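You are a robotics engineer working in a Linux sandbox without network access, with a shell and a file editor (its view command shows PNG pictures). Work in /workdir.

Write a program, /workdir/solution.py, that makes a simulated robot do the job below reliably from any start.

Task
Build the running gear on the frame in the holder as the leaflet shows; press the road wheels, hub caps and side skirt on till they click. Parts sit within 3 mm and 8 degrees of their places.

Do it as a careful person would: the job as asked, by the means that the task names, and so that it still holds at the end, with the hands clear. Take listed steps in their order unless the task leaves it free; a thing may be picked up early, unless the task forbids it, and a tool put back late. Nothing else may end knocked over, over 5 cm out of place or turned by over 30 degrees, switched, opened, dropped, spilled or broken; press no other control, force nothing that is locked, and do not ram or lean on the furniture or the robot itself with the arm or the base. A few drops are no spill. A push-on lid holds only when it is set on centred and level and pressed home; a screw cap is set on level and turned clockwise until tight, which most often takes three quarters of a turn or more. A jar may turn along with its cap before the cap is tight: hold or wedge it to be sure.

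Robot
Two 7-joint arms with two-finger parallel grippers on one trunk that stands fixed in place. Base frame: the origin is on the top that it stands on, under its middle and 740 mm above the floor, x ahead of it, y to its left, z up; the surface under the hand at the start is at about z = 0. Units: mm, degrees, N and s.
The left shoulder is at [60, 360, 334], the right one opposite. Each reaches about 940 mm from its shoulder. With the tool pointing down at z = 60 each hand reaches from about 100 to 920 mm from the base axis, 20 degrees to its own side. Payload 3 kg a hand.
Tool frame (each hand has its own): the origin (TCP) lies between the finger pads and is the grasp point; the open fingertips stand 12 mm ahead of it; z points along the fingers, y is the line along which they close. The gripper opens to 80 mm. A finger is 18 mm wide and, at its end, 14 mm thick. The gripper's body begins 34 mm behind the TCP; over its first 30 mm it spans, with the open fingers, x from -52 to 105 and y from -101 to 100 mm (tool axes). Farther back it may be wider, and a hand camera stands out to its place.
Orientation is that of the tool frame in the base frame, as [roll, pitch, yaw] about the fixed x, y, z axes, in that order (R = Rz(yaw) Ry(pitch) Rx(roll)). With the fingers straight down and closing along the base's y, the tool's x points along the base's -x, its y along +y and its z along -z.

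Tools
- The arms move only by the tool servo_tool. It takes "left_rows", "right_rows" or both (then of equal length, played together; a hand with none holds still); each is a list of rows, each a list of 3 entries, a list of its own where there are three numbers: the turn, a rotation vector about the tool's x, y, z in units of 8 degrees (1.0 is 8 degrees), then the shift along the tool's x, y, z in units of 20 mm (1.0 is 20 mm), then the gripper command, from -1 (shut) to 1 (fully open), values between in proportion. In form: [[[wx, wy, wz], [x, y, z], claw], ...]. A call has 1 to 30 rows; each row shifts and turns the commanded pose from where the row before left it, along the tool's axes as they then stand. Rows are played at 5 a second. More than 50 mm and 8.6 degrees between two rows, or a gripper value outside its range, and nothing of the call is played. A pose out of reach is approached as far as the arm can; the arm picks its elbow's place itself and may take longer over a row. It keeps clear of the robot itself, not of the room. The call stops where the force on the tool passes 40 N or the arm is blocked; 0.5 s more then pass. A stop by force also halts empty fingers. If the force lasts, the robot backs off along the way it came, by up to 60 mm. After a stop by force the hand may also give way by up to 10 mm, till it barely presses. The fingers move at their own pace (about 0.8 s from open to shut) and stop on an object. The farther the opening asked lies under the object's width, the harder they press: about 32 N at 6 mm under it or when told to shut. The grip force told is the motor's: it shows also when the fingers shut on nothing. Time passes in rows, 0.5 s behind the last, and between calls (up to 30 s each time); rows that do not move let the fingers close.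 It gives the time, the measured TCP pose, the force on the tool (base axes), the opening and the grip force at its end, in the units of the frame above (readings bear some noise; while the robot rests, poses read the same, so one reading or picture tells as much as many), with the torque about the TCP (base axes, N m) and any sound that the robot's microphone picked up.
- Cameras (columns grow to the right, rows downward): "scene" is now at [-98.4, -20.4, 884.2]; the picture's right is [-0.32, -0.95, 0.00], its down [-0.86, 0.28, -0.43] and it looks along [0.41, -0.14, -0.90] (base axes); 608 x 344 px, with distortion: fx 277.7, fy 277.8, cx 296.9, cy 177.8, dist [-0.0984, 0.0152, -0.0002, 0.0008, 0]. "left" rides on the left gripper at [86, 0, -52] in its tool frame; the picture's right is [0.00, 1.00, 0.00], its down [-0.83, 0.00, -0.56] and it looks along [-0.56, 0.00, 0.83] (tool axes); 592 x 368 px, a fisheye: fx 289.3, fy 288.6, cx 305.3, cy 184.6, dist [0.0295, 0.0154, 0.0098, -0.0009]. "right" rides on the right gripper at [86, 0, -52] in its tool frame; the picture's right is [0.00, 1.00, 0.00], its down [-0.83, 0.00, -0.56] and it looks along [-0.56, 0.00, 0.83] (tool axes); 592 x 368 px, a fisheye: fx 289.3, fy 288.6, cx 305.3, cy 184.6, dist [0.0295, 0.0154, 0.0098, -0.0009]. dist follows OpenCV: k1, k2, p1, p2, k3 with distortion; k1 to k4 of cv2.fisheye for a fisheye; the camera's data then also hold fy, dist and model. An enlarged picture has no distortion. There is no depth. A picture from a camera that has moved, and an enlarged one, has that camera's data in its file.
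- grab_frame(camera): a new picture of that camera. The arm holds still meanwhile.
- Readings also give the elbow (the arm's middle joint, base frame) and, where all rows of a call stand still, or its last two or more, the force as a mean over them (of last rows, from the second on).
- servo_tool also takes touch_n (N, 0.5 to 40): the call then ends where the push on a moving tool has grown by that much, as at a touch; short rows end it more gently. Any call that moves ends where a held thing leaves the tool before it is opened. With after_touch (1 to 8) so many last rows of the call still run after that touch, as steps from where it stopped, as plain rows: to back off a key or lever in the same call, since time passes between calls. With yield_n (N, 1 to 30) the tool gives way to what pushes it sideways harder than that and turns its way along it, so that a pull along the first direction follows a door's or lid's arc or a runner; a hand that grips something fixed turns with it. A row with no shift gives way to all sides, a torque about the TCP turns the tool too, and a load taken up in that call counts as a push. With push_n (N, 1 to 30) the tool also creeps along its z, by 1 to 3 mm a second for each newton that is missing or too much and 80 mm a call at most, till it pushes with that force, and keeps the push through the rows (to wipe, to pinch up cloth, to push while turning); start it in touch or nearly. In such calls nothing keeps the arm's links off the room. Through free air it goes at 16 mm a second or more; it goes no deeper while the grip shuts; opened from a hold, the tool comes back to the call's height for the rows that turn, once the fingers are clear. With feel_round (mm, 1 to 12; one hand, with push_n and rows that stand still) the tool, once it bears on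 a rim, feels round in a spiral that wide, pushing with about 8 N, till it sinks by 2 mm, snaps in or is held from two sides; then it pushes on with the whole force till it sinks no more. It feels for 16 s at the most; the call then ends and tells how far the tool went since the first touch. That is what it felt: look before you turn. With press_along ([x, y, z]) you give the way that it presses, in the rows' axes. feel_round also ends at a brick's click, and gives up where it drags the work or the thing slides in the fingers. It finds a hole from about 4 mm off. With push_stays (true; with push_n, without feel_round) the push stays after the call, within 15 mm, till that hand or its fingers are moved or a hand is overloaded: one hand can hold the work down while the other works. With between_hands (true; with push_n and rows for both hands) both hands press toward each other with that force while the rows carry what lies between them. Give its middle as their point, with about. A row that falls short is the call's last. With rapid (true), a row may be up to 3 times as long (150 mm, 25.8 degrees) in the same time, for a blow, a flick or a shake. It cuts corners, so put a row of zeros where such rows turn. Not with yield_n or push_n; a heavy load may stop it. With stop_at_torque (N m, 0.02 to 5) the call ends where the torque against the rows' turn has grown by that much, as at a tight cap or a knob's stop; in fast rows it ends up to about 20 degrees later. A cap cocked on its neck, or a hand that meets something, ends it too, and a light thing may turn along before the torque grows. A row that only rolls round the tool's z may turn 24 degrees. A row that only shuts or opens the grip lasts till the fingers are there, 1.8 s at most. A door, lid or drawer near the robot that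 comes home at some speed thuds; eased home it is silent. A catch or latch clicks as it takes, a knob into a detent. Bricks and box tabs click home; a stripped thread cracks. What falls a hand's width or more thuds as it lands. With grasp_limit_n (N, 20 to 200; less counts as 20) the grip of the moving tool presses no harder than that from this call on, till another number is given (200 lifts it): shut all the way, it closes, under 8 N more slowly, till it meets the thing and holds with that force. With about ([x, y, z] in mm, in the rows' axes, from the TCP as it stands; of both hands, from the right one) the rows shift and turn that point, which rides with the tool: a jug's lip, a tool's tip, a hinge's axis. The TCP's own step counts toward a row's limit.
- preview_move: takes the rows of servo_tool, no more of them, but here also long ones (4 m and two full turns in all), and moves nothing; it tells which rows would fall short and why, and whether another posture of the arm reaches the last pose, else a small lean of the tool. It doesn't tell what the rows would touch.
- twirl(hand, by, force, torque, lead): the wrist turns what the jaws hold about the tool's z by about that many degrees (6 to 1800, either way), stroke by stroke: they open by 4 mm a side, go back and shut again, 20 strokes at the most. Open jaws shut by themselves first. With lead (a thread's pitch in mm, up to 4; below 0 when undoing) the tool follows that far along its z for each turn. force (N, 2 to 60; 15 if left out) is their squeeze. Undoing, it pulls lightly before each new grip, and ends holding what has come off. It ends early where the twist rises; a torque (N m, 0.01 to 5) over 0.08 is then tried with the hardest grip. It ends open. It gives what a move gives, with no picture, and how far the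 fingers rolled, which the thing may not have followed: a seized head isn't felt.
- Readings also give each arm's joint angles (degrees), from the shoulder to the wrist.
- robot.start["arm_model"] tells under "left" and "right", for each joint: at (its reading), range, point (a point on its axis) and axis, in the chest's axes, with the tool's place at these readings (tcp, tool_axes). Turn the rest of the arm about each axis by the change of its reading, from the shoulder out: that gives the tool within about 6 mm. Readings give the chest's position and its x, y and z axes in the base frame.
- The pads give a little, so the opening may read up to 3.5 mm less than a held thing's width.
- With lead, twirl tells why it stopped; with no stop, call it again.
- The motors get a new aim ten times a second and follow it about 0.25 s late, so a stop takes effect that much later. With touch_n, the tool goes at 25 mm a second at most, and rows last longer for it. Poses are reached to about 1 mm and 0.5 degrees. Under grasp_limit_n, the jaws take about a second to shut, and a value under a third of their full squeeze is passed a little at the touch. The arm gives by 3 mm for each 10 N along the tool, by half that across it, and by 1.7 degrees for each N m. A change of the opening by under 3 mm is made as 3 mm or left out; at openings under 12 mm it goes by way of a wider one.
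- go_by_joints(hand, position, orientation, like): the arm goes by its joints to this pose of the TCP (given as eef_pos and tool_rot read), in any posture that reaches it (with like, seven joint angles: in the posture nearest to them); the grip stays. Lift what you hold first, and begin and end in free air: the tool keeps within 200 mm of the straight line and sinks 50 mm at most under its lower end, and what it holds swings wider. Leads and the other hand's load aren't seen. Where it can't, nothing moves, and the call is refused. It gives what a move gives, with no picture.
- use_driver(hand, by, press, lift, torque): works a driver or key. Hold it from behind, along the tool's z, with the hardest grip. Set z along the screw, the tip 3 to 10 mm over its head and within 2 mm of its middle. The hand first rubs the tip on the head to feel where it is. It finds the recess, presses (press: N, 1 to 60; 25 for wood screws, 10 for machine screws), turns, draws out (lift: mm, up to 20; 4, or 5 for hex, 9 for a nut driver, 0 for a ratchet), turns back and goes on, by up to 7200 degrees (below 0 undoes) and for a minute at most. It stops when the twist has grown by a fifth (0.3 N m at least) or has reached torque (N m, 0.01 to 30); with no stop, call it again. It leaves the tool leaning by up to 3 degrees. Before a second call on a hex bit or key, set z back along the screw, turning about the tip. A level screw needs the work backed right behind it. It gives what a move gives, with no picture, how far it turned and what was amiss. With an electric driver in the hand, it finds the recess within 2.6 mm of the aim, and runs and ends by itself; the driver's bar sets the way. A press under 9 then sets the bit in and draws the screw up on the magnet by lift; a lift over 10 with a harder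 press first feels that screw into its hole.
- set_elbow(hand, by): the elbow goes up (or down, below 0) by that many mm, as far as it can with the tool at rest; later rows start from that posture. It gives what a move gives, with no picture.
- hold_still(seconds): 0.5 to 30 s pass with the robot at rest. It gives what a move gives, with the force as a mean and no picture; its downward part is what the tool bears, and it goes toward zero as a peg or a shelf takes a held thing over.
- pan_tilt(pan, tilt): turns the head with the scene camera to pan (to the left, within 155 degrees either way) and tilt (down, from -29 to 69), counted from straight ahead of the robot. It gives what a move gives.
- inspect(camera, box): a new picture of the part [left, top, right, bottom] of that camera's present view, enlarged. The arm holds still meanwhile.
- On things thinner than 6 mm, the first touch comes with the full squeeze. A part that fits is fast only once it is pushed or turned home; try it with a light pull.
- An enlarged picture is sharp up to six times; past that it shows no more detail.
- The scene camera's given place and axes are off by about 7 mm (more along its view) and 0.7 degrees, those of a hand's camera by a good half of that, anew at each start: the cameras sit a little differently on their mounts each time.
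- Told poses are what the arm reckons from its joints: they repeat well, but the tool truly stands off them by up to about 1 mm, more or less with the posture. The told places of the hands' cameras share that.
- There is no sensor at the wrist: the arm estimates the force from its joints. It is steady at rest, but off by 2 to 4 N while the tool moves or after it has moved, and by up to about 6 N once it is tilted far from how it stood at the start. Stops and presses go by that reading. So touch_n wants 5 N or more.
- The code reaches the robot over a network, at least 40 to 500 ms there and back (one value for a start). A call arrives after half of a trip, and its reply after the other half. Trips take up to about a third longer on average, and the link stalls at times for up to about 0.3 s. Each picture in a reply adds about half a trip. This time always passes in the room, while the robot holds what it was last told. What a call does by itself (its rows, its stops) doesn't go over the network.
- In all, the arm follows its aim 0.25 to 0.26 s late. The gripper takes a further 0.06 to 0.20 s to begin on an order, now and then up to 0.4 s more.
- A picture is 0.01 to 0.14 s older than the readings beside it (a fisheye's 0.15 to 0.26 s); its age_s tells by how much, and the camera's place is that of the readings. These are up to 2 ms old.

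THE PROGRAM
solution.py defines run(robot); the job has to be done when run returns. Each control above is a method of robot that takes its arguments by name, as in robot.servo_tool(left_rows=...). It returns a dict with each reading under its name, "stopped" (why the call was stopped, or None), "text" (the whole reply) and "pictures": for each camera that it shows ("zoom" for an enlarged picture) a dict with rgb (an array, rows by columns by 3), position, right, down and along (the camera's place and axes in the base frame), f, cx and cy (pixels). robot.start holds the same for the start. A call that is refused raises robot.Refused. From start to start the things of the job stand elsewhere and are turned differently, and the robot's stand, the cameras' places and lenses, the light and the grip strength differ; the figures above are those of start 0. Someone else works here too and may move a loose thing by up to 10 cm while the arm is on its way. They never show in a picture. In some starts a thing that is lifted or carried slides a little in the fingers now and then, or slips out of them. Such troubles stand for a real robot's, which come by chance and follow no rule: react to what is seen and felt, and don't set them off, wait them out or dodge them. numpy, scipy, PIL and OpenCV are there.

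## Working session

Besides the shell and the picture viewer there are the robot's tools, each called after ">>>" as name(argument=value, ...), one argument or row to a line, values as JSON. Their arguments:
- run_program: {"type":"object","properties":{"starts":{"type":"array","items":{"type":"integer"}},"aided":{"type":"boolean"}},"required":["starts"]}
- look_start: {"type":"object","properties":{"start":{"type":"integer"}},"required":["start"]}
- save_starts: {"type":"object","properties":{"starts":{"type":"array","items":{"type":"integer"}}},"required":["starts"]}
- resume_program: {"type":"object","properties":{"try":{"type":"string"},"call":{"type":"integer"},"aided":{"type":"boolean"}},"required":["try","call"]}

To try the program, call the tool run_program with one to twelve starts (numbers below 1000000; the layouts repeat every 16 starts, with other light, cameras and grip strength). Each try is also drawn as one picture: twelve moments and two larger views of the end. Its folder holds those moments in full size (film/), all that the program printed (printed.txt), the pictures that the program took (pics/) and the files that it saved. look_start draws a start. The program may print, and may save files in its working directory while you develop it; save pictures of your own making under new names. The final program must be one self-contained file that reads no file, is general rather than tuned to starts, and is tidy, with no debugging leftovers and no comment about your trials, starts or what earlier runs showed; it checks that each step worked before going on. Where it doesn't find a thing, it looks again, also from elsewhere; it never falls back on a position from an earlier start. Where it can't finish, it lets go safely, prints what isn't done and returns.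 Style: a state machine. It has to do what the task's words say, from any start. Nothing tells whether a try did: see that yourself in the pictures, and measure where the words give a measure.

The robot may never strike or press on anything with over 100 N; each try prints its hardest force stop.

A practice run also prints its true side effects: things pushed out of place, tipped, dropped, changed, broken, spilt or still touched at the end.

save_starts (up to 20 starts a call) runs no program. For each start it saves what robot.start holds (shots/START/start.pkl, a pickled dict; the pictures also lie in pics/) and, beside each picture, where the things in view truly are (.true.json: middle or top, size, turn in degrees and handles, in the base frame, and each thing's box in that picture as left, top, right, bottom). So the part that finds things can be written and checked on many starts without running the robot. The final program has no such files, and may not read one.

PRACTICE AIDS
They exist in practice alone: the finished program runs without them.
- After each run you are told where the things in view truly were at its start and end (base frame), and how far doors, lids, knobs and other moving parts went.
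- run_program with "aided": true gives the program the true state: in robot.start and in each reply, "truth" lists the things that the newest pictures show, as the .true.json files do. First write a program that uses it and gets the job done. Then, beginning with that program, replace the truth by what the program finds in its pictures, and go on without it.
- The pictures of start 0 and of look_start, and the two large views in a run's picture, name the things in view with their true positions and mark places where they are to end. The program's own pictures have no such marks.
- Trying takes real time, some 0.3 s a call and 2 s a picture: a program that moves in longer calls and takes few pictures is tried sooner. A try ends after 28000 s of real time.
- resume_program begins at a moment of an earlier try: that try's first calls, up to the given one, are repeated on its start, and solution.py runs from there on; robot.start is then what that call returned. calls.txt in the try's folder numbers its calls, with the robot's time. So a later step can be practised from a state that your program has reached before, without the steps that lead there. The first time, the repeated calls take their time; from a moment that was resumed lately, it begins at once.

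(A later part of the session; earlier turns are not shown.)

>>> run_program(
  starts=[1,17],
  aided=true,
)

```text
start 1: the program ran to its end; ended at 142 s after 101 calls; force stops 0; side effects: none; picture: runs/009_start1/film.png
truly, at the start (base frame, mm): smooth idler middle [423.0, 333.0, 14.0], turned -86.0 degrees; toothed sprocket middle [464.0, -362.0, 14.0], turned -85.0 degrees; moulded track middle [184.0, 42.0, 9.0], turned 93.0 degrees; big road wheel middle [308.0, 254.0, 14.0], turned -86.0 degrees; big road wheel middle [388.0, 259.0, 14.0], turned -86.0 degrees; big road wheel middle [467.0, 264.0, 14.0], turned -86.0 degrees; big road wheel middle [338.0, -301.0, 14.0], turned -85.0 degrees; big road wheel middle [417.0, -294.0, 14.0], turned -85.0 degrees; big road wheel middle [497.0, -287.0, 14.0], turned -85.0 degrees; hub cap middle [343.0, 328.0, 11.0], turned -86.0 degrees; hub cap middle [384.0, -369.0, 11.0], turned -85.0 degrees; side skirt middle [501.0, 15.0, 6.0], turned 98.0 degrees; leaflet middle [650.0, 10.0, 133.0], turned -91.0 degrees; track side frame middle [380.0, -10.0, 25.0], turned -90.0 degrees; blue kitting tray middle [385.0, 295.0, 7.0], turned -86.0 degrees; blue kitting tray middle [421.0, -330.0, 7.0], turned -85.0 degrees
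truly, at the end (base frame, mm): smooth idler middle [380.0, 129.0, 23.0], turned -89.0 degrees; toothed sprocket middle [381.0, -148.0, 23.0], turned -84.0 degrees; moulded track middle [374.0, -10.0, 23.0], turned -90.0 degrees; big road wheel middle [308.0, 254.0, 14.0], turned -86.0 degrees; big road wheel middle [369.0, 90.0, 23.0], turned -86.0 degrees; big road wheel middle [467.0, 264.0, 14.0], turned -86.0 degrees; big road wheel middle [338.0, -301.0, 14.0], turned -85.0 degrees; big road wheel middle [369.0, -110.0, 23.0], turned -85.0 degrees; big road wheel middle [497.0, -287.0, 14.0], turned -85.0 degrees; hub cap middle [343.0, 328.0, 11.0], turned -86.0 degrees; hub cap middle [384.0, -369.0, 11.0], turned -85.0 degrees; side skirt middle [477.0, 12.0, 6.0], turned 90.0 degrees; track side frame middle [380.0, -10.0, 25.0], turned -90.0 degrees; leaflet middle [650.0, 10.0, 133.0], turned -91.0 degrees; blue kitting tray middle [421.0, -330.0, 7.0], turned -85.0 degrees; blue kitting tray middle [385.0, 295.0, 7.0], turned -86.0 degrees
ed in row 16 (left hand): the force on the tool changed by as much as was asked; the commanded pose now lies on the row's line, as far along as t"]
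 l [374. -10.  50.] -89.4 -> [-0.3  0.2 -0.2] [ 0.1 -0.  -0.4] F [0.9, -0.2, -1.0] M [0.09, 0.1, -0.03] gap 52.8 t 122.9 q [ 41  23   8 139  -9  19 -33] []
 l [374. -10.  50.] -90 -> [-0.3  0.1 -0.6] [ 0.1 -0.  -0.2] F [1.3, 0.0, -1.2] M [0.08, 0.12, 0.0] gap 52.8 t 123.7 q [ 40  23   8 139  -9  19 -34] []
PROBE 0 0 0 l [374. -10.  27.] -90 -> [0.1 0.2 3.3] [ 0.1 -0.  -0.1] F [2.6, 0.0, 1.6] M [0.05, 0.25, -0.08] gap 52.8 t 127.5 q [ 41  26   7 138 -10  17 -33] ["stopped in row 16 (left hand): the force on the tool changed by as much as was asked; the commanded pose now lies on the row's line, as far along as t"]
 l [374.  -10.   30.3] -90 -> [0.1 0.2 0. ] [ 0.1 -0.  -0.1] F [0.8, 0.8, 0.8] M [0.02, 0.08, 0.0] gap 61.8 t 128.4 q [ 41  26   7 138 -10  17 -33] []
 l [374. -10. 120.] -90 -> [-0.4  0.5 -0.5] [-0.   0.  -0.1] F [1.3, 1.9, 0.8] M [-0.08, 0.12, 0.03] gap 61.8 t 129.4 q [ 37  12  12 140  -5  28 -37] []
TRUTH [('moulded track', [374.0, -10.0, 23.0], -90.0, 0), ('track side frame', [380.0, -10.0, 25.0], -90.0, 0)]
TRUTH [('side skirt', [501.0, 15.0, 6.0], 98.0, 0)]
 l [470.  15. 130.] 0 -> [-0.2  0.8 -0.8] [ 0.   0.2 -0.4] F [0.7, -0.1, -0.4] M [-0.01, -0.05, -0.01] gap 79.8 t 132.8 q [ 43  17  -3 130   2  33  39] []
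 l [501.  15.  60.] 8.0 -> [-0.3  0.3 -0.1] [ 0.1 -0.1 -0.2] F [2.0, 1.8, 1.1] M [-0.1, 0.04, 0.0] gap 79.8 t 134.1 q [ 42  29  -4 124   4  27  44] []
 l [501.  15.  30.] 8.0 -> [ 0.3  0.5 -0.2] [ 0.2 -0.2 -0.2] F [2.2, 1.0, 0.0] M [-0.08, 0.25, -0.01] gap 79.8 t 134.9 q [ 43  33  -4 123   6  24  42] []
 l [501.  15.  18.] 8.0 -> [0.1 0.2 4.6] [ 0.1 -0.2 -0.2] F [2.0, 0.9, 1.5] M [0.06, 0.1, 0.05] gap 79.8 t 137.0 q [ 43  34  -4 123   6  23  42] ["stopped in row 8 (left hand): the force on the tool changed by as much as was asked; the commanded pose now lies on the row's line, as far along as th"]
 l [466.   15.   20.1] 0 -> [0.2 0.1 2.5] [-0.  -0.2 -0.1] F [1.9, 0.0, 7.6] M [0.13, -0.1, 0.03] gap 79.5 t 139.4 q [ 43  31  -2 128   3  20  38] []
 l [466.  15.  60.] 0 -> [-1.2  1.2 -2.8] [ 0.  -0.  -0.2] F [1.4, 1.2, 0.7] M [-0.09, 0.16, 0.01] gap 79.8 t 140.2 q [ 44  26  -3 130   3  24  38] []
 l [440.  15. 130.] 0 -> [-0.5  0.4 -0.3] [-0.  -0.1 -0.2] F [2.4, 0.0, 1.3] M [0.08, 0.17, -0.1] gap 79.8 t 141.3 q [ 46  14  -3 135   1  31  42] []
TRUTH [('side skirt', [477.0, 12.0, 6.0], 90.0, 0)]

start 17: the program ran to its end; ended at 168 s after 101 calls; force stops 0; side effects: none; picture: runs/009_start17/film.png
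truly, at the start (base frame, mm): smooth idler middle [423.0, 333.0, 14.0], turned -87.0 degrees; toothed sprocket middle [463.0, -362.0, 14.0], turned -85.0 degrees; moulded track middle [184.0, 42.0, 9.0], turned 93.0 degrees; big road wheel middle [308.0, 254.0, 14.0], turned -87.0 degrees; big road wheel middle [388.0, 259.0, 14.0], turned -87.0 degrees; big road wheel middle [468.0, 264.0, 14.0], turned -87.0 degrees; big road wheel middle [338.0, -301.0, 14.0], turned -85.0 degrees; big road wheel middle [417.0, -294.0, 14.0], turned -85.0 degrees; big road wheel middle [497.0, -287.0, 14.0], turned -85.0 degrees; hub cap middle [343.0, 328.0, 11.0], turned -87.0 degrees; hub cap middle [384.0, -369.0, 11.0], turned -85.0 degrees; side skirt middle [501.0, 15.0, 6.0], turned 98.0 degrees; leaflet middle [650.0, 10.0, 133.0], turned -91.0 degrees; blue kitting tray middle [385.0, 295.0, 7.0], turned -87.0 degrees; track side frame middle [380.0, -10.0, 25.0], turned -90.0 degrees; blue kitting tray middle [420.0, -330.0, 7.0], turned -85.0 degrees
truly, at the end (base frame, mm): smooth idler middle [380.0, 129.0, 23.0], turned -73.0 degrees; toothed sprocket middle [414.0, -386.0, 14.0], turned -69.0 degrees; moulded track middle [374.0, -8.0, 23.0], turned -90.0 degrees; big road wheel middle [308.0, 254.0, 14.0], turned -87.0 degrees; big road wheel middle [369.0, 90.0, 23.0], turned -86.0 degrees; big road wheel middle [468.0, 264.0, 14.0], turned -87.0 degrees; big road wheel middle [338.0, -301.0, 14.0], turned -85.0 degrees; big road wheel middle [369.0, -110.0, 23.0], turned -84.0 degrees; big road wheel middle [497.0, -287.0, 14.0], turned -85.0 degrees; hub cap middle [343.0, 328.0, 11.0], turned -87.0 degrees; hub cap middle [384.0, -369.0, 11.0],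 turned -85.0 degrees; side skirt middle [474.0, 13.0, 6.0], turned 89.0 degrees; track side frame middle [380.0, -10.0, 25.0], turned -90.0 degrees; leaflet middle [650.0, 10.0, 133.0], turned -91.0 degrees; blue kitting tray middle [420.0, -330.0, 7.0], turned -85.0 degrees; blue kitting tray middle [385.0, 295.0, 7.0], turned -87.0 degrees
0.1] [-0.   0.  -0.2] F [-1.9, 0.5, -0.3] M [-0.01, -0.05, -0.02] gap 52.7 t 139.0 q [ 46  22   3 139  -4  18 -37] []
PROBE 0 0 0.6 l [374. -10.  27.] -89.4 -> [-0.8  1.5  1.7] [ 0.  -0.1 -0. ] F [-1.2, 1.5, 1.3] M [-0.34, 0.01, 0.13] gap 52.7 t 143.0 q [ 46  26   3 138  -4  16 -37] []
 l [374. -10.  50.] -89.4 -> [-1.4  1.3  0.1] [-0.   0.  -0.2] F [0.1, 0.6, -1.1] M [-0.21, -0.02, 0.11] gap 52.7 t 144.4 q [ 46  22   3 139  -4  18 -37] []
 l [374. -10.  50.] -90 -> [-1.2  1.1  0.1] [-0.   0.  -0.3] F [0.4, 0.6, -1.0] M [-0.23, 0.04, 0.1] gap 52.7 t 145.4 q [ 46  22   3 139  -4  18 -37] []
PROBE 0 0 0 l [374. -10.  27.] -90 -> [-0.9  1.2  1.5] [-0.   0.  -0.3] F [0.5, 1.8, -0.3] M [-0.24, 0.13, 0.15] gap 52.7 t 149.3 q [ 46  26   3 138  -5  16 -37] []
 l [374. -10.  27.] -90 -> [-0.8  1.2  0.8] [ 0.   0.1 -0.3] F [0.2, 1.7, 0.2] M [-0.23, -0.03, 0.21] gap 61.8 t 150.6 q [ 46  26   3 138  -5  16 -37] []
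 l [374. -10. 120.] -90 -> [-0.9  1.2  1.7] [-0.   0.  -0.3] F [-0.7, 2.2, 0.0] M [-0.1, -0.01, 0.17] gap 61.8 t 152.0 q [ 44  11   6 141  -2  28 -38] []
TRUTH [('moulded track', [374.0, -8.0, 23.0], -90.0, 0), ('track side frame', [380.0, -10.0, 25.0], -90.0, 0)]
TRUTH [('side skirt', [501.0, 15.0, 6.0], 98.0, 0)]
 l [470.  15. 130.] 0 -> [-1.1  1.7 -0.6] [-0.   0.  -0.4] F [-1.8, 1.7, 0.1] M [-0.19, -0.15, 0.15] gap 79.8 t 156.6 q [ 51  17 -11 131   6  33  36] []
 l [501.  15.  60.] 8.0 -> [-0.6  1.3 -0.8] [0.  0.2 0. ] F [-1.2, 0.7, 1.5] M [-0.16, 0.1, 0.16] gap 79.8 t 158.4 q [ 48  29 -10 124  10  28  39] []
 l [501.  15.  30.] 8.0 -> [-1.   1.9 -0.6] [-0.   0.1  0.1] F [-0.6, 2.3, 1.2] M [-0.35, -0.02, 0.2] gap 79.8 t 159.3 q [ 47  33  -8 123  11  24  38] []
 l [501.  15.  18.] 8.0 -> [-0.4  1.5  4.4] [0.  0.1 0. ] F [-0.4, 1.6, 0.3] M [-0.2, 0.01, 0.24] gap 79.7 t 161.8 q [ 47  34  -8 123  12  24  38] ["stopped in row 8 (left hand): the force on the tool changed by as much as was asked; the commanded pose now lies on the row's line, as far along as th"]
 l [466.   15.   19.9] 0 -> [0.  1.1 2.5] [-0.  -0.2 -0.3] F [1.1, 0.9, 6.2] M [0.16, -0.28, 0.06] gap 79.7 t 164.3 q [ 48  32  -6 128  10  20  34] []
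 l [466.  15.  60.] 0 -> [-1.8  1.3 -2.8] [ 0.  -0.  -0.4] F [-0.8, 2.4, 0.2] M [-0.34, -0.16, -0.11] gap 79.8 t 165.5 q [ 49  26  -8 130   8  24  35] []
 l [440.  15. 130.] 0 -> [-1.2  1.6  0. ] [-0.  -0.1 -0.4] F [1.3, 1.8, 0.2] M [-0.16, 0.09, 0.07] gap 79.8 t 166.8 q [ 52  14 -10 135   4  31  40] []
TRUTH [('side skirt', [474.0, 13.0, 6.0], 89.0, 0)]
```

```bash
cd /workdir/runs/; ls; cat 009_start1/printed.txt | cut -c1-270
```

```text
002_start1
003_start4
004_start4
005_start4
006_start4
007_start4
008_start5
009_start1
009_start17
 r [ 400. -360.  300.] 0.0 -> [-1.   0.1 -0.2] [-0.3 -0.1 -0.1] F [0.2, 0.9, -0.7] M [-0.21, 0.13, -0.06] gap 80.0 t 2.0 q [ 11 -37 -11 158  -7  59   6] []
 l [400. 360. 300.] 0.0 -> [-0.2 -0.5  0. ] [-0.1 -0.1 -0. ] F [1.4, 1.1, 0.1] M [-0.09, 0.07, -0.02] gap 80.0 t 3.5 q [-10 -36  10 158   6  59  -5] []
 r [ 417. -294.   50.] 90 -> [ 0.2 -0.1  1. ] [ 0.2 -0.1 -0.1] F [0.1, 0.8, 1.3] M [-0.17, 0.07, 0.06] gap 48.1 t 6.7 q [ 30  12 -14 161  21   8 -95] []
 r [ 417. -294.   20.] 90 -> [-0.6  0.3  0.1] [ 0.2 -0.  -0. ] F [0.4, 0.4, -0.5] M [-0.16, -0.06, 0.09] gap 48.1 t 7.6 q [  23   19   -5  158   31    3 -103] []
 r [ 417. -294.   20.] 90 -> [-0.3  0.5  0.6] [ 0.  -0.  -0.1] F [-0.4, 0.6, -0.3] M [-0.19, -0.11, -0.02] gap 31.0 t 9.1 q [  24   19   -6  158   31    4 -103] []
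 r [ 369. -110.   45.] 90 -> [-0.5  1.2  0.8] [ 0.1 -0.1 -0.1] F [-0.1, -1.4, -0.8] M [0.03, -0.25, -0.05] gap 31.0 t 11.2 q [ 54  16 -11 154  17  10 -64] []
 r [ 369. -110.   29.] 90 -> [0.7 0.2 2.1] [-0.  -0.1 -0.1] F [-1.0, -0.1, 3.4] M [-0.12, -0.07, 0.15] gap 31.0 t 14.0 q [ 52  19  -8 154  19   8 -66] []
PUSH 25 [369.5, -109.4, 29.8] [-179.9, 0.1, -90.0] [-6.5, -4.3, 24.8] 16.1 snap None
 r [ 369.  -110.    29.8] 90 -> [0.2 0.4 0.1] [ 0.1 -0.1  0. ] F [-1.1, 1.2, -0.3] M [-0.19, -0.12, 0.05] gap 39.1 t 17.8 q [ 51  19  -8 154  20   8 -66] []
 r [ 369. -110.   80.] 90 -> [-0.3  0.   0.5] [ 0.1 -0.1  0. ] F [0.4, -0.1, -1.2] M [-0.01, 0.01, -0.24] gap 39.1 t 18.8 q [ 58   9 -17 156  10  16 -58] []
 r [ 464. -362.   50.] 90 -> [-0.3 -0.1  0.1] [ 0.1 -0.2  0. ] F [0.4, 0.4, -0.8] M [-0.09, -0.24, 0.06] gap 48.1 t 20.9 q [  25   16  -20  153   26   13 -110] []
 r [ 464. -362.   20.] 90 -> [-0.7  0.   0.6] [ 0.1 -0.1  0. ] F [1.1, 0.2, -0.8] M [-0.15, 0.03, 0.11] gap 48.1 t 21.8 q [  19   22  -12  151   32    8 -114] []
 r [ 464. -362.   20.] 90 -> [-0.7  0.   0.5] [ 0.1 -0.1  0. ] F [1.0, 0.1, -0.7] M [-0.14, 0.01, 0.11] gap 27.0 t 23.5 q [  19   22  -12  151   32    8 -114] []
 r [ 381. -149.   56.] 90 -> [0.6 0.9 0.6] [ 0.1 -0.2  0. ] F [0.1, -0.7, 1.1] M [-0.03, 0.01, 0.11] gap 27.0 t 25.9 q [ 54  13 -16 157  18  11 -70] []
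 r [ 381. -149.   29.] 90 -> [-0.2  0.5  0.8] [ 0.1 -0.1  0. ] F [-1.0, 1.3, 0.4] M [-0.04, -0.1, 0.0] gap 27.0 t 29.8 q [ 48  18  -9 156  24   7 -74] []
 r [ 381. -149.   29.] 90 -> [-0.2  0.5  0.6] [ 0.1 -0.1  0. ] F [-0.9, 1.2, 0.8] M [-0.06, -0.1, 0.01] gap 39.1 t 31.1 q [ 48  18  -9 156  24   7 -74] []
 r [ 381. -149.   80.] 90 -> [-0.9  0.1  0.3] [ 0.1 -0.1  0. ] F [0.3, 1.3, -1.8] M [-0.28, 0.12, -0.28] gap 39.1 t 32.1 q [ 57   7 -21 159  10  15 -64] []
 r [ 400. -360.  300.] 90 -> [-0.4 -0.1  0.7] [ 0.2 -0.4 -0.1] F [0.3, 1.8, -0.3] M [-0.29, 0.11, -0.13] gap 39.1 t 34.1 q [ 34 -42 -33 157 -24  63 -70] []
 l [388. 259.  50.] -90 -> [-0.7 -0.8  0.3] [0.1 0.2 0.2] F [2.6, 1.0, 0.6] M [-0.06, 0.17, 0.13] gap 48.1 t 37.2 q [ 13  10   3 164  -6   6 -68] []
 l [388. 259.  20.] -90 -> [-0.8 -0.3 -0.3] [0.1 0.2 0.1] F [2.7, 0.9, 1.6] M [-0.08, 0.24, 0.02] gap 48.1 t 38.3 q [ 16  17   0 163  -8   0 -66] []
 l [388. 259.  20.] -90 -> [-0.3 -0.4  0.2] [-0.   0.2  0.1] F [2.7, 0.3, 2.0] M [-0.07, 0.24, 0.02] gap 31.3 t 39.5 q [ 16  17   0 163  -8   0 -66] []
 l [369.  90.  45.] -90 -> [-0.3 -0.6 -0.1] [-0.   0.2  0.1] F [0.9, 1.7, 0.9] M [-0.19, 0.01, 0.03] gap 31.3 t 41.5 q [ 28  17  10 152 -15  12 -38] []
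 l [369.  90.  29.] -90 -> [-0.8 -0.3  1.8] [0.1 0.2 0.1] F [1.4, 1.4, 0.9] M [-0.12, 0.07, 0.09] gap 31.3 t 44.5 q [ 30  20   8 151 -17  10 -36] ["stopped in row 8 (left hand): the force on the tool changed by as much as was asked; the commanded pose now lies on the ro
PUSH 25 [368.2, 89.4, 29.6] [179.9, -0.1, 89.8] [-5.5, 7.3, 25.1] 46.7 snap None
 l [369.   90.   29.6] -90 -> [-0.9 -0.6  0.5] [-0.1  0.1  0.2] F [0.4, 0.2, 0.3] M [0.03, 0.0, 0.02] gap 39.1 t 48.3 q [ 30  20   8 151 -17   9 -36] []
 l [369.  90.  80.] -90 -> [-0.9  0.6  0.3] [-0.1  0.1  0.1] F [0.6, 0.0, 1.2] M [0.08, -0.08, 0.05] gap 39.1 t 49.3 q [ 23  10  16 154 -10  17 -42] []
 l [423. 333.  50.] -90 -> [-0.2  0.1  0.1] [0.  0.  0.2] F [2.1, 0.4, 0.5] M [-0.07, 0.12, 0.15] gap 48.1 t 51.2 q [ -1  12   4 161  -6   8 -82] []
 l [423. 333.  20.] -90 -> [-1.   0.3  0.4] [-0.   0.1  0.2] F [1.8, 1.6, 1.4] M [-0.14, 0.17, 0.06] gap 48.1 t 52.2 q [  2  18   1 159  -8   2 -80] []
 l [423. 333.  20.] -90 -> [-1.1  0.3  0.4] [-0.1  0.1  0.2] F [1.9, 1.5, 1.5] M [-0.14, 0.17, 0.07] gap 27.3 t 53.4 q [  2  18   1 159  -8   2 -80] []
 l [381. 129.  56.] -90 -> [-0.8 -0.2  0.9] [-0.1  0.1  0.2] F [1.4, 1.6, 0.6] M [-0.26, 0.12, 0.06] gap 27.3 t 55.5 q [ 19  13  13 156 -15  12 -43] []
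 l [381. 129.  29.] -90 -> [-0.8  0.   1. ] [-0.1  0.1  0.1] F [1.1, 1.5, 0.5] M [-0.14, 0.06, 0.15] gap 27.3 t 59.6 q [ 23  19   8 154 -20   8 -39] []
 l [381. 129.  29.] -90 -> [-0.9  0.   1. ] [-0.1  0.1  0.2] F [1.0, 1.4, 0.5] M [-0.14, 0.06, 0.15] gap 39.1 t 60.9 q [ 23  19   8 154 -20   8 -39] []
 l [381. 129.  80.] -90 -> [-1.  -0.2  0.4] [-0.1  0.1  0.2] F [1.1, 1.3, -0.9] M [-0.04, -0.02, -0.09] gap 39.1 t 61.9 q [ 15   8  18 156 -10  16 -47] []
 l [400. 200. 150.] -90 -> [-0.9  0.   1. ] [-0.3  0.2  0.2] F [3.0, 1.8, 0.4] M [0.22, 0.25, -0.27] gap 39.1 t 64.0 q [ -24   -2   30  159   81   57 -153] []
 r [ 380. -150.  150.] 90 -> [-0.9  0.9  0.3] [-0.   0.1 -0. ] F [-0.4, 0.8, -0.2] M [-0.2, -0.22, -0.09] gap 39.1 t 65.8 q [ 55  -8 -23 159  -7  28 -52] []
 r [ 400. -360.  300.] 90 -> [-0.6  0.8  0.6] [ 0.1 -0.1  0. ] F [0.1, 1.6, -1.0] M [-0.31, 0.09, -0.2] gap 39.1 t 69.1 q [ 33 -42 -32 157 -23  63 -70] []
 l [400. 200. 200.] -90 -> [-0.9  0.6  1.5] [ 0.1  0.2 -0.3] F [1.2, 0.0, 0.4] M [0.03, 0.05, 0.0] gap 39.1 t 71.0 q [-27 -28  57 157  34  45 -89] []
TRUTH [('moulded track', [184.0, 42.0, 9.0], 93.0, 0), ('track side frame', [380.0, -10.0, 25.0], -90.0, 0)]
 l [300.  60. 160.] 0 -> [-0.8 -0.2  1.6] [-0.1  0.2 -0.2] F [2.1, 0.1, -0.6] M [0.19, 0.18, -0.02] gap 70.2 t 74.2 q [-24 -46  83 154  62  55   9] []
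 l [184.  42. 100.] -267.0 -> [-0.9  0.2  0. ] [0.1 0.  0. ] F [1.9, 1.6, 0.4] M [-0.1, 0.11, 0.01] gap 70.2 t 82.5 q [  16   -4   56  166   13   16 -207] []
 l [184.  42.  50.] -267.0 -> [-0.9  0.3  0. ] [ 0.1 -0.1 -0.1] F [1.0, 0.9, 1.1] M [-0.03, -0.06, 0.08] gap 70.2 t 83.9 q [  26   13   32  162  -46   10 -165] []
 l [184.  42.  16.] -267.0 -> [-0.4 -0.1  0.7] [-0.   0.  -0.1] F [1.5, -0.2, 0.9] M [0.03, 0.07, 0.1] gap 70.2 t 85.3 q [  37   21   17  157  -63    7 -150] []
 l [184.  42.  16.] -267.0 -> [-0.4  0.1  0.8] [ 0.1 -0.  -0.1] F [1.4, 0.2, 0.5] M [0.04, 0.04, 0.07] gap 52.8 t 86.9 q [  37   21   17  157  -63    7 -150] []
 l [184.  42.  80.] -267.0 -> [-0.6  0.1  0.7] [-0.   0.  -0.1] F [0.8, 0.2, 0.1] M [-0.06, -0.02, 0.01] gap 52.8 t 88.2 q [   8    4   57  166  -17   12 -186] []
 l [374. -10.  80.] -90 -> [-0.4  0.3 -0.5] [-0.  -0.   0.1] F [1.6, 0.9, -0.3] M [-0.14, 0.11, 0.11] gap 52.8 t 94.6 q [ 39  18  10 140  -8  23 -35] []
 l [374. -10.  62.] -90 -> [-0.8  0.5 -0.1] [-0.1 -0.1  0.1] F [0.8, -0.1, 0.5] M [0.02, -0.05, 0.03] gap 52.8 t 95.5 q [ 41  21   7 140  -8  20 -35] []
TRUTH [('moulded track', [373.0, -10.0, 55.0], -90.0, 0), ('track side frame', [380.0, -10.0, 25.0], -90.0, 0)]
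 l [374. -10.  50.] -90 -> [-0.8  0.2  0.2] [-0.1 -0.1  0.1] F [2.2, 1.6, 0.7] M [-0.07, 0.07, -0.04] gap 52.8 t 97.7 q [ 42  22   7 139  -8  19 -34] []
PROBE 0 0 0 l [374. -10.  27.] -90 -> [-0.2  0.4  3.3] [0.1 0.1 0.1] F [0.7, 0.8, 1.2] M [-0.11, -0.1, 0.14] gap 52.8 t 101.8 q [ 42  26   6 138  -9  16 -34] ["stopped in row 16 (left hand): the force on the tool changed by as much as was asked; the commanded pose now l
 l [374. -10.  50.] -90 -> [-0.8  0.1  0.2] [ 0.1  0.1 -0.4] F [1.1, 0.8, -1.2] M [-0.04, 0.11, -0.07] gap 52.8 t 102.8 q [ 41  23   7 139  -8  19 -34] []
 l [375.5 -10.   50. ] -90 -> [-0.5  0.8 -0.2] [ 0.1  0.1 -0.4] F [1.7, 0.1, -1.1] M [0.0, 0.05, -0.07] gap 52.8 t 103.5 q [ 41  23   7 139  -8  19 -34] []
PROBE 1.5 0 0 l [375.5 -10.   27. ] -90 -> [-0.2 -0.2 21.4] [-0.4 -0.3 -0.3] F [1.8, 2.1, 0.0] M [-0.26, 0.02, 0.05] gap 52.8 t 105.0 q [ 42  23   7 139  -9  18 -34] ["stopped in row 4 (left hand): the force on the tool changed by as much as was asked; the commanded pos
 l [375.5 -10.   50. ] -90 -> [-0.4  0.  -0.2] [ 0.   0.3 -0.4] F [1.6, 1.3, 0.5] M [-0.08, 0.04, -0.1] gap 52.8 t 105.7 q [ 42  23   7 139  -8  19 -34] []
 l [374.   -8.5  50. ] -90 -> [-0.2  0.6 -0.1] [ 0.   0.2 -0.4] F [2.0, 1.3, -0.3] M [-0.08, 0.17, -0.09] gap 52.8 t 106.5 q [ 41  22   7 139  -9  19 -34] []
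PROBE 0 1.5 0 l [374.   -8.5  27. ] -90 -> [-0.5 -0.2  3.2] [ 0.   0.2 -0.2] F [1.8, 0.9, 0.7] M [0.02, 0.08, 0.02] gap 52.8 t 110.6 q [ 42  26   6 138 -10  17 -33] ["stopped in row 16 (left hand): the force on the tool changed by as much as was asked; the commanded pos
 l [374.   -8.5  50. ] -90 -> [-0.6  0.4 -0.1] [ 0.   0.1 -0.3] F [1.7, 1.1, 0.5] M [-0.11, 0.13, -0.02] gap 52.8 t 111.5 q [ 41  22   7 139  -9  19 -34] []
 l [374.  -11.5  50. ] -90 -> [-0.9  0.7 -0.4] [ 0.   0.1 -0.3] F [1.8, 1.8, 0.1] M [-0.19, 0.14, -0.01] gap 52.8 t 112.3 q [ 41  23   7 139  -9  19 -34] []
PROBE 0 -1.5 0 l [374.  -11.5  27. ] -90 -> [0.  0.4 3.2] [ 0.1  0.1 -0.2] F [0.7, 1.1, 0.5] M [-0.18, 0.04, 0.16] gap 52.8 t 116.3 q [ 42  26   6 138 -10  17 -33] ["stopped in row 16 (left hand): the force on the tool changed by as much as was asked; the commanded pose
 l [374.  -11.5  50. ] -90 -> [-0.3  0.4 -0.4] [ 0.1 -0.1 -0.2] F [2.3, 1.7, 0.3] M [-0.17, 0.23, -0.09] gap 52.8 t 117.3 q [ 41  23   8 139  -9  19 -34] []
 l [374. -10.  50.] -89.4 -> [-1.   0.2 -0.4] [ 0.1 -0.1 -0.1] F [1.7, 1.3, -0.1] M [-0.11, 0.13, -0.01] gap 52.8 t 118.1 q [ 41  23   8 139  -9  19 -33] []
PROBE 0 0 0.6 l [374. -10.  27.] -89.4 -> [-0.2 -0.1  3.3] [ 0.1 -0.  -0. ] F [0.5, 1.1, 3.1] M [-0.3, 0.04, -0.14] gap 52.8 t 121.9 q [ 42  26   6 138 -10  16 -33] ["stopped in row 16 (left hand): the force on the tool changed by as much as was asked; the commanded pos
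 l [374. -10.  50.] -89.4 -> [-0.3  0.2 -0.2] [ 0.1 -0.  -0.4] F [0.9, -0.2, -1.0] M [0.09, 0.1, -0.03] gap 52.8 t 122.9 q [ 41  23   8 139  -9  19 -33] []
 l [374. -10.  50.] -90 -> [-0.3  0.1 -0.6] [ 0.1 -0.  -0.2] F [1.3, 0.0, -1.2] M [0.08, 0.12, 0.0] gap 52.8 t 123.7 q [ 40  23   8 139  -9  19 -34] []
PROBE 0 0 0 l [374. -10.  27.] -90 -> [0.1 0.2 3.3] [ 0.1 -0.  -0.1] F [2.6, 0.0, 1.6] M [0.05, 0.25, -0.08] gap 52.8 t 127.5 q [ 41  26   7 138 -10  17 -33] ["stopped in row 16 (left hand): the force on the tool changed by as much as was asked; the commanded pose now l
 l [374.  -10.   30.3] -90 -> [0.1 0.2 0. ] [ 0.1 -0.  -0.1] F [0.8, 0.8, 0.8] M [0.02, 0.08, 0.0] gap 61.8 t 128.4 q [ 41  26   7 138 -10  17 -33] []
 l [374. -10. 120.] -90 -> [-0.4  0.5 -0.5] [-0.   0.  -0.1] F [1.3, 1.9, 0.8] M [-0.08, 0.12, 0.03] gap 61.8 t 129.4 q [ 37  12  12 140  -5  28 -37] []
TRUTH [('moulded track', [374.0, -10.0, 23.0], -90.0, 0), ('track side frame', [380.0, -10.0, 25.0], -90.0, 0)]
TRUTH [('side skirt', [501.0, 15.0, 6.0], 98.0, 0)]
 l [470.  15. 130.] 0 -> [-0.2  0.8 -0.8] [ 0.   0.2 -0.4] F [0.7, -0.1, -0.4] M [-0.01, -0.05, -0.01] gap 79.8 t 132.8 q [ 43  17  -3 130   2  33  39] []
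 l [501.  15.  60.] 8.0 -> [-0.3  0.3 -0.1] [ 0.1 -0.1 -0.2] F [2.0, 1.8, 1.1] M [-0.1, 0.04, 0.0] gap 79.8 t 134.1 q [ 42  29  -4 124   4  27  44] []
 l [501.  15.  30.] 8.0 -> [ 0.3  0.5 -0.2] [ 0.2 -0.2 -0.2] F [2.2, 1.0, 0.0] M [-0.08, 0.25, -0.01] gap 79.8 t 134.9 q [ 43  33  -4 123   6  24  42] []
 l [501.  15.  18.] 8.0 -> [0.1 0.2 4.6] [ 0.1 -0.2 -0.2] F [2.0, 0.9, 1.5] M [0.06, 0.1, 0.05] gap 79.8 t 137.0 q [ 43  34  -4 123   6  23  42] ["stopped in row 8 (left hand): the force on the tool changed by as much as was asked; the commanded pose now lies on the row
 l [466.   15.   20.1] 0 -> [0.2 0.1 2.5] [-0.  -0.2 -0.1] F [1.9, 0.0, 7.6] M [0.13, -0.1, 0.03] gap 79.5 t 139.4 q [ 43  31  -2 128   3  20  38] []
 l [466.  15.  60.] 0 -> [-1.2  1.2 -2.8] [ 0.  -0.  -0.2] F [1.4, 1.2, 0.7] M [-0.09, 0.16, 0.01] gap 79.8 t 140.2 q [ 44  26  -3 130   3  24  38] []
 l [440.  15. 130.] 0 -> [-0.5  0.4 -0.3] [-0.  -0.1 -0.2] F [2.4, 0.0, 1.3] M [0.08, 0.17, -0.1] gap 79.8 t 141.3 q [ 46  14  -3 135   1  31  42] []
TRUTH [('side skirt', [477.0, 12.0, 6.0], 90.0, 0)]
```

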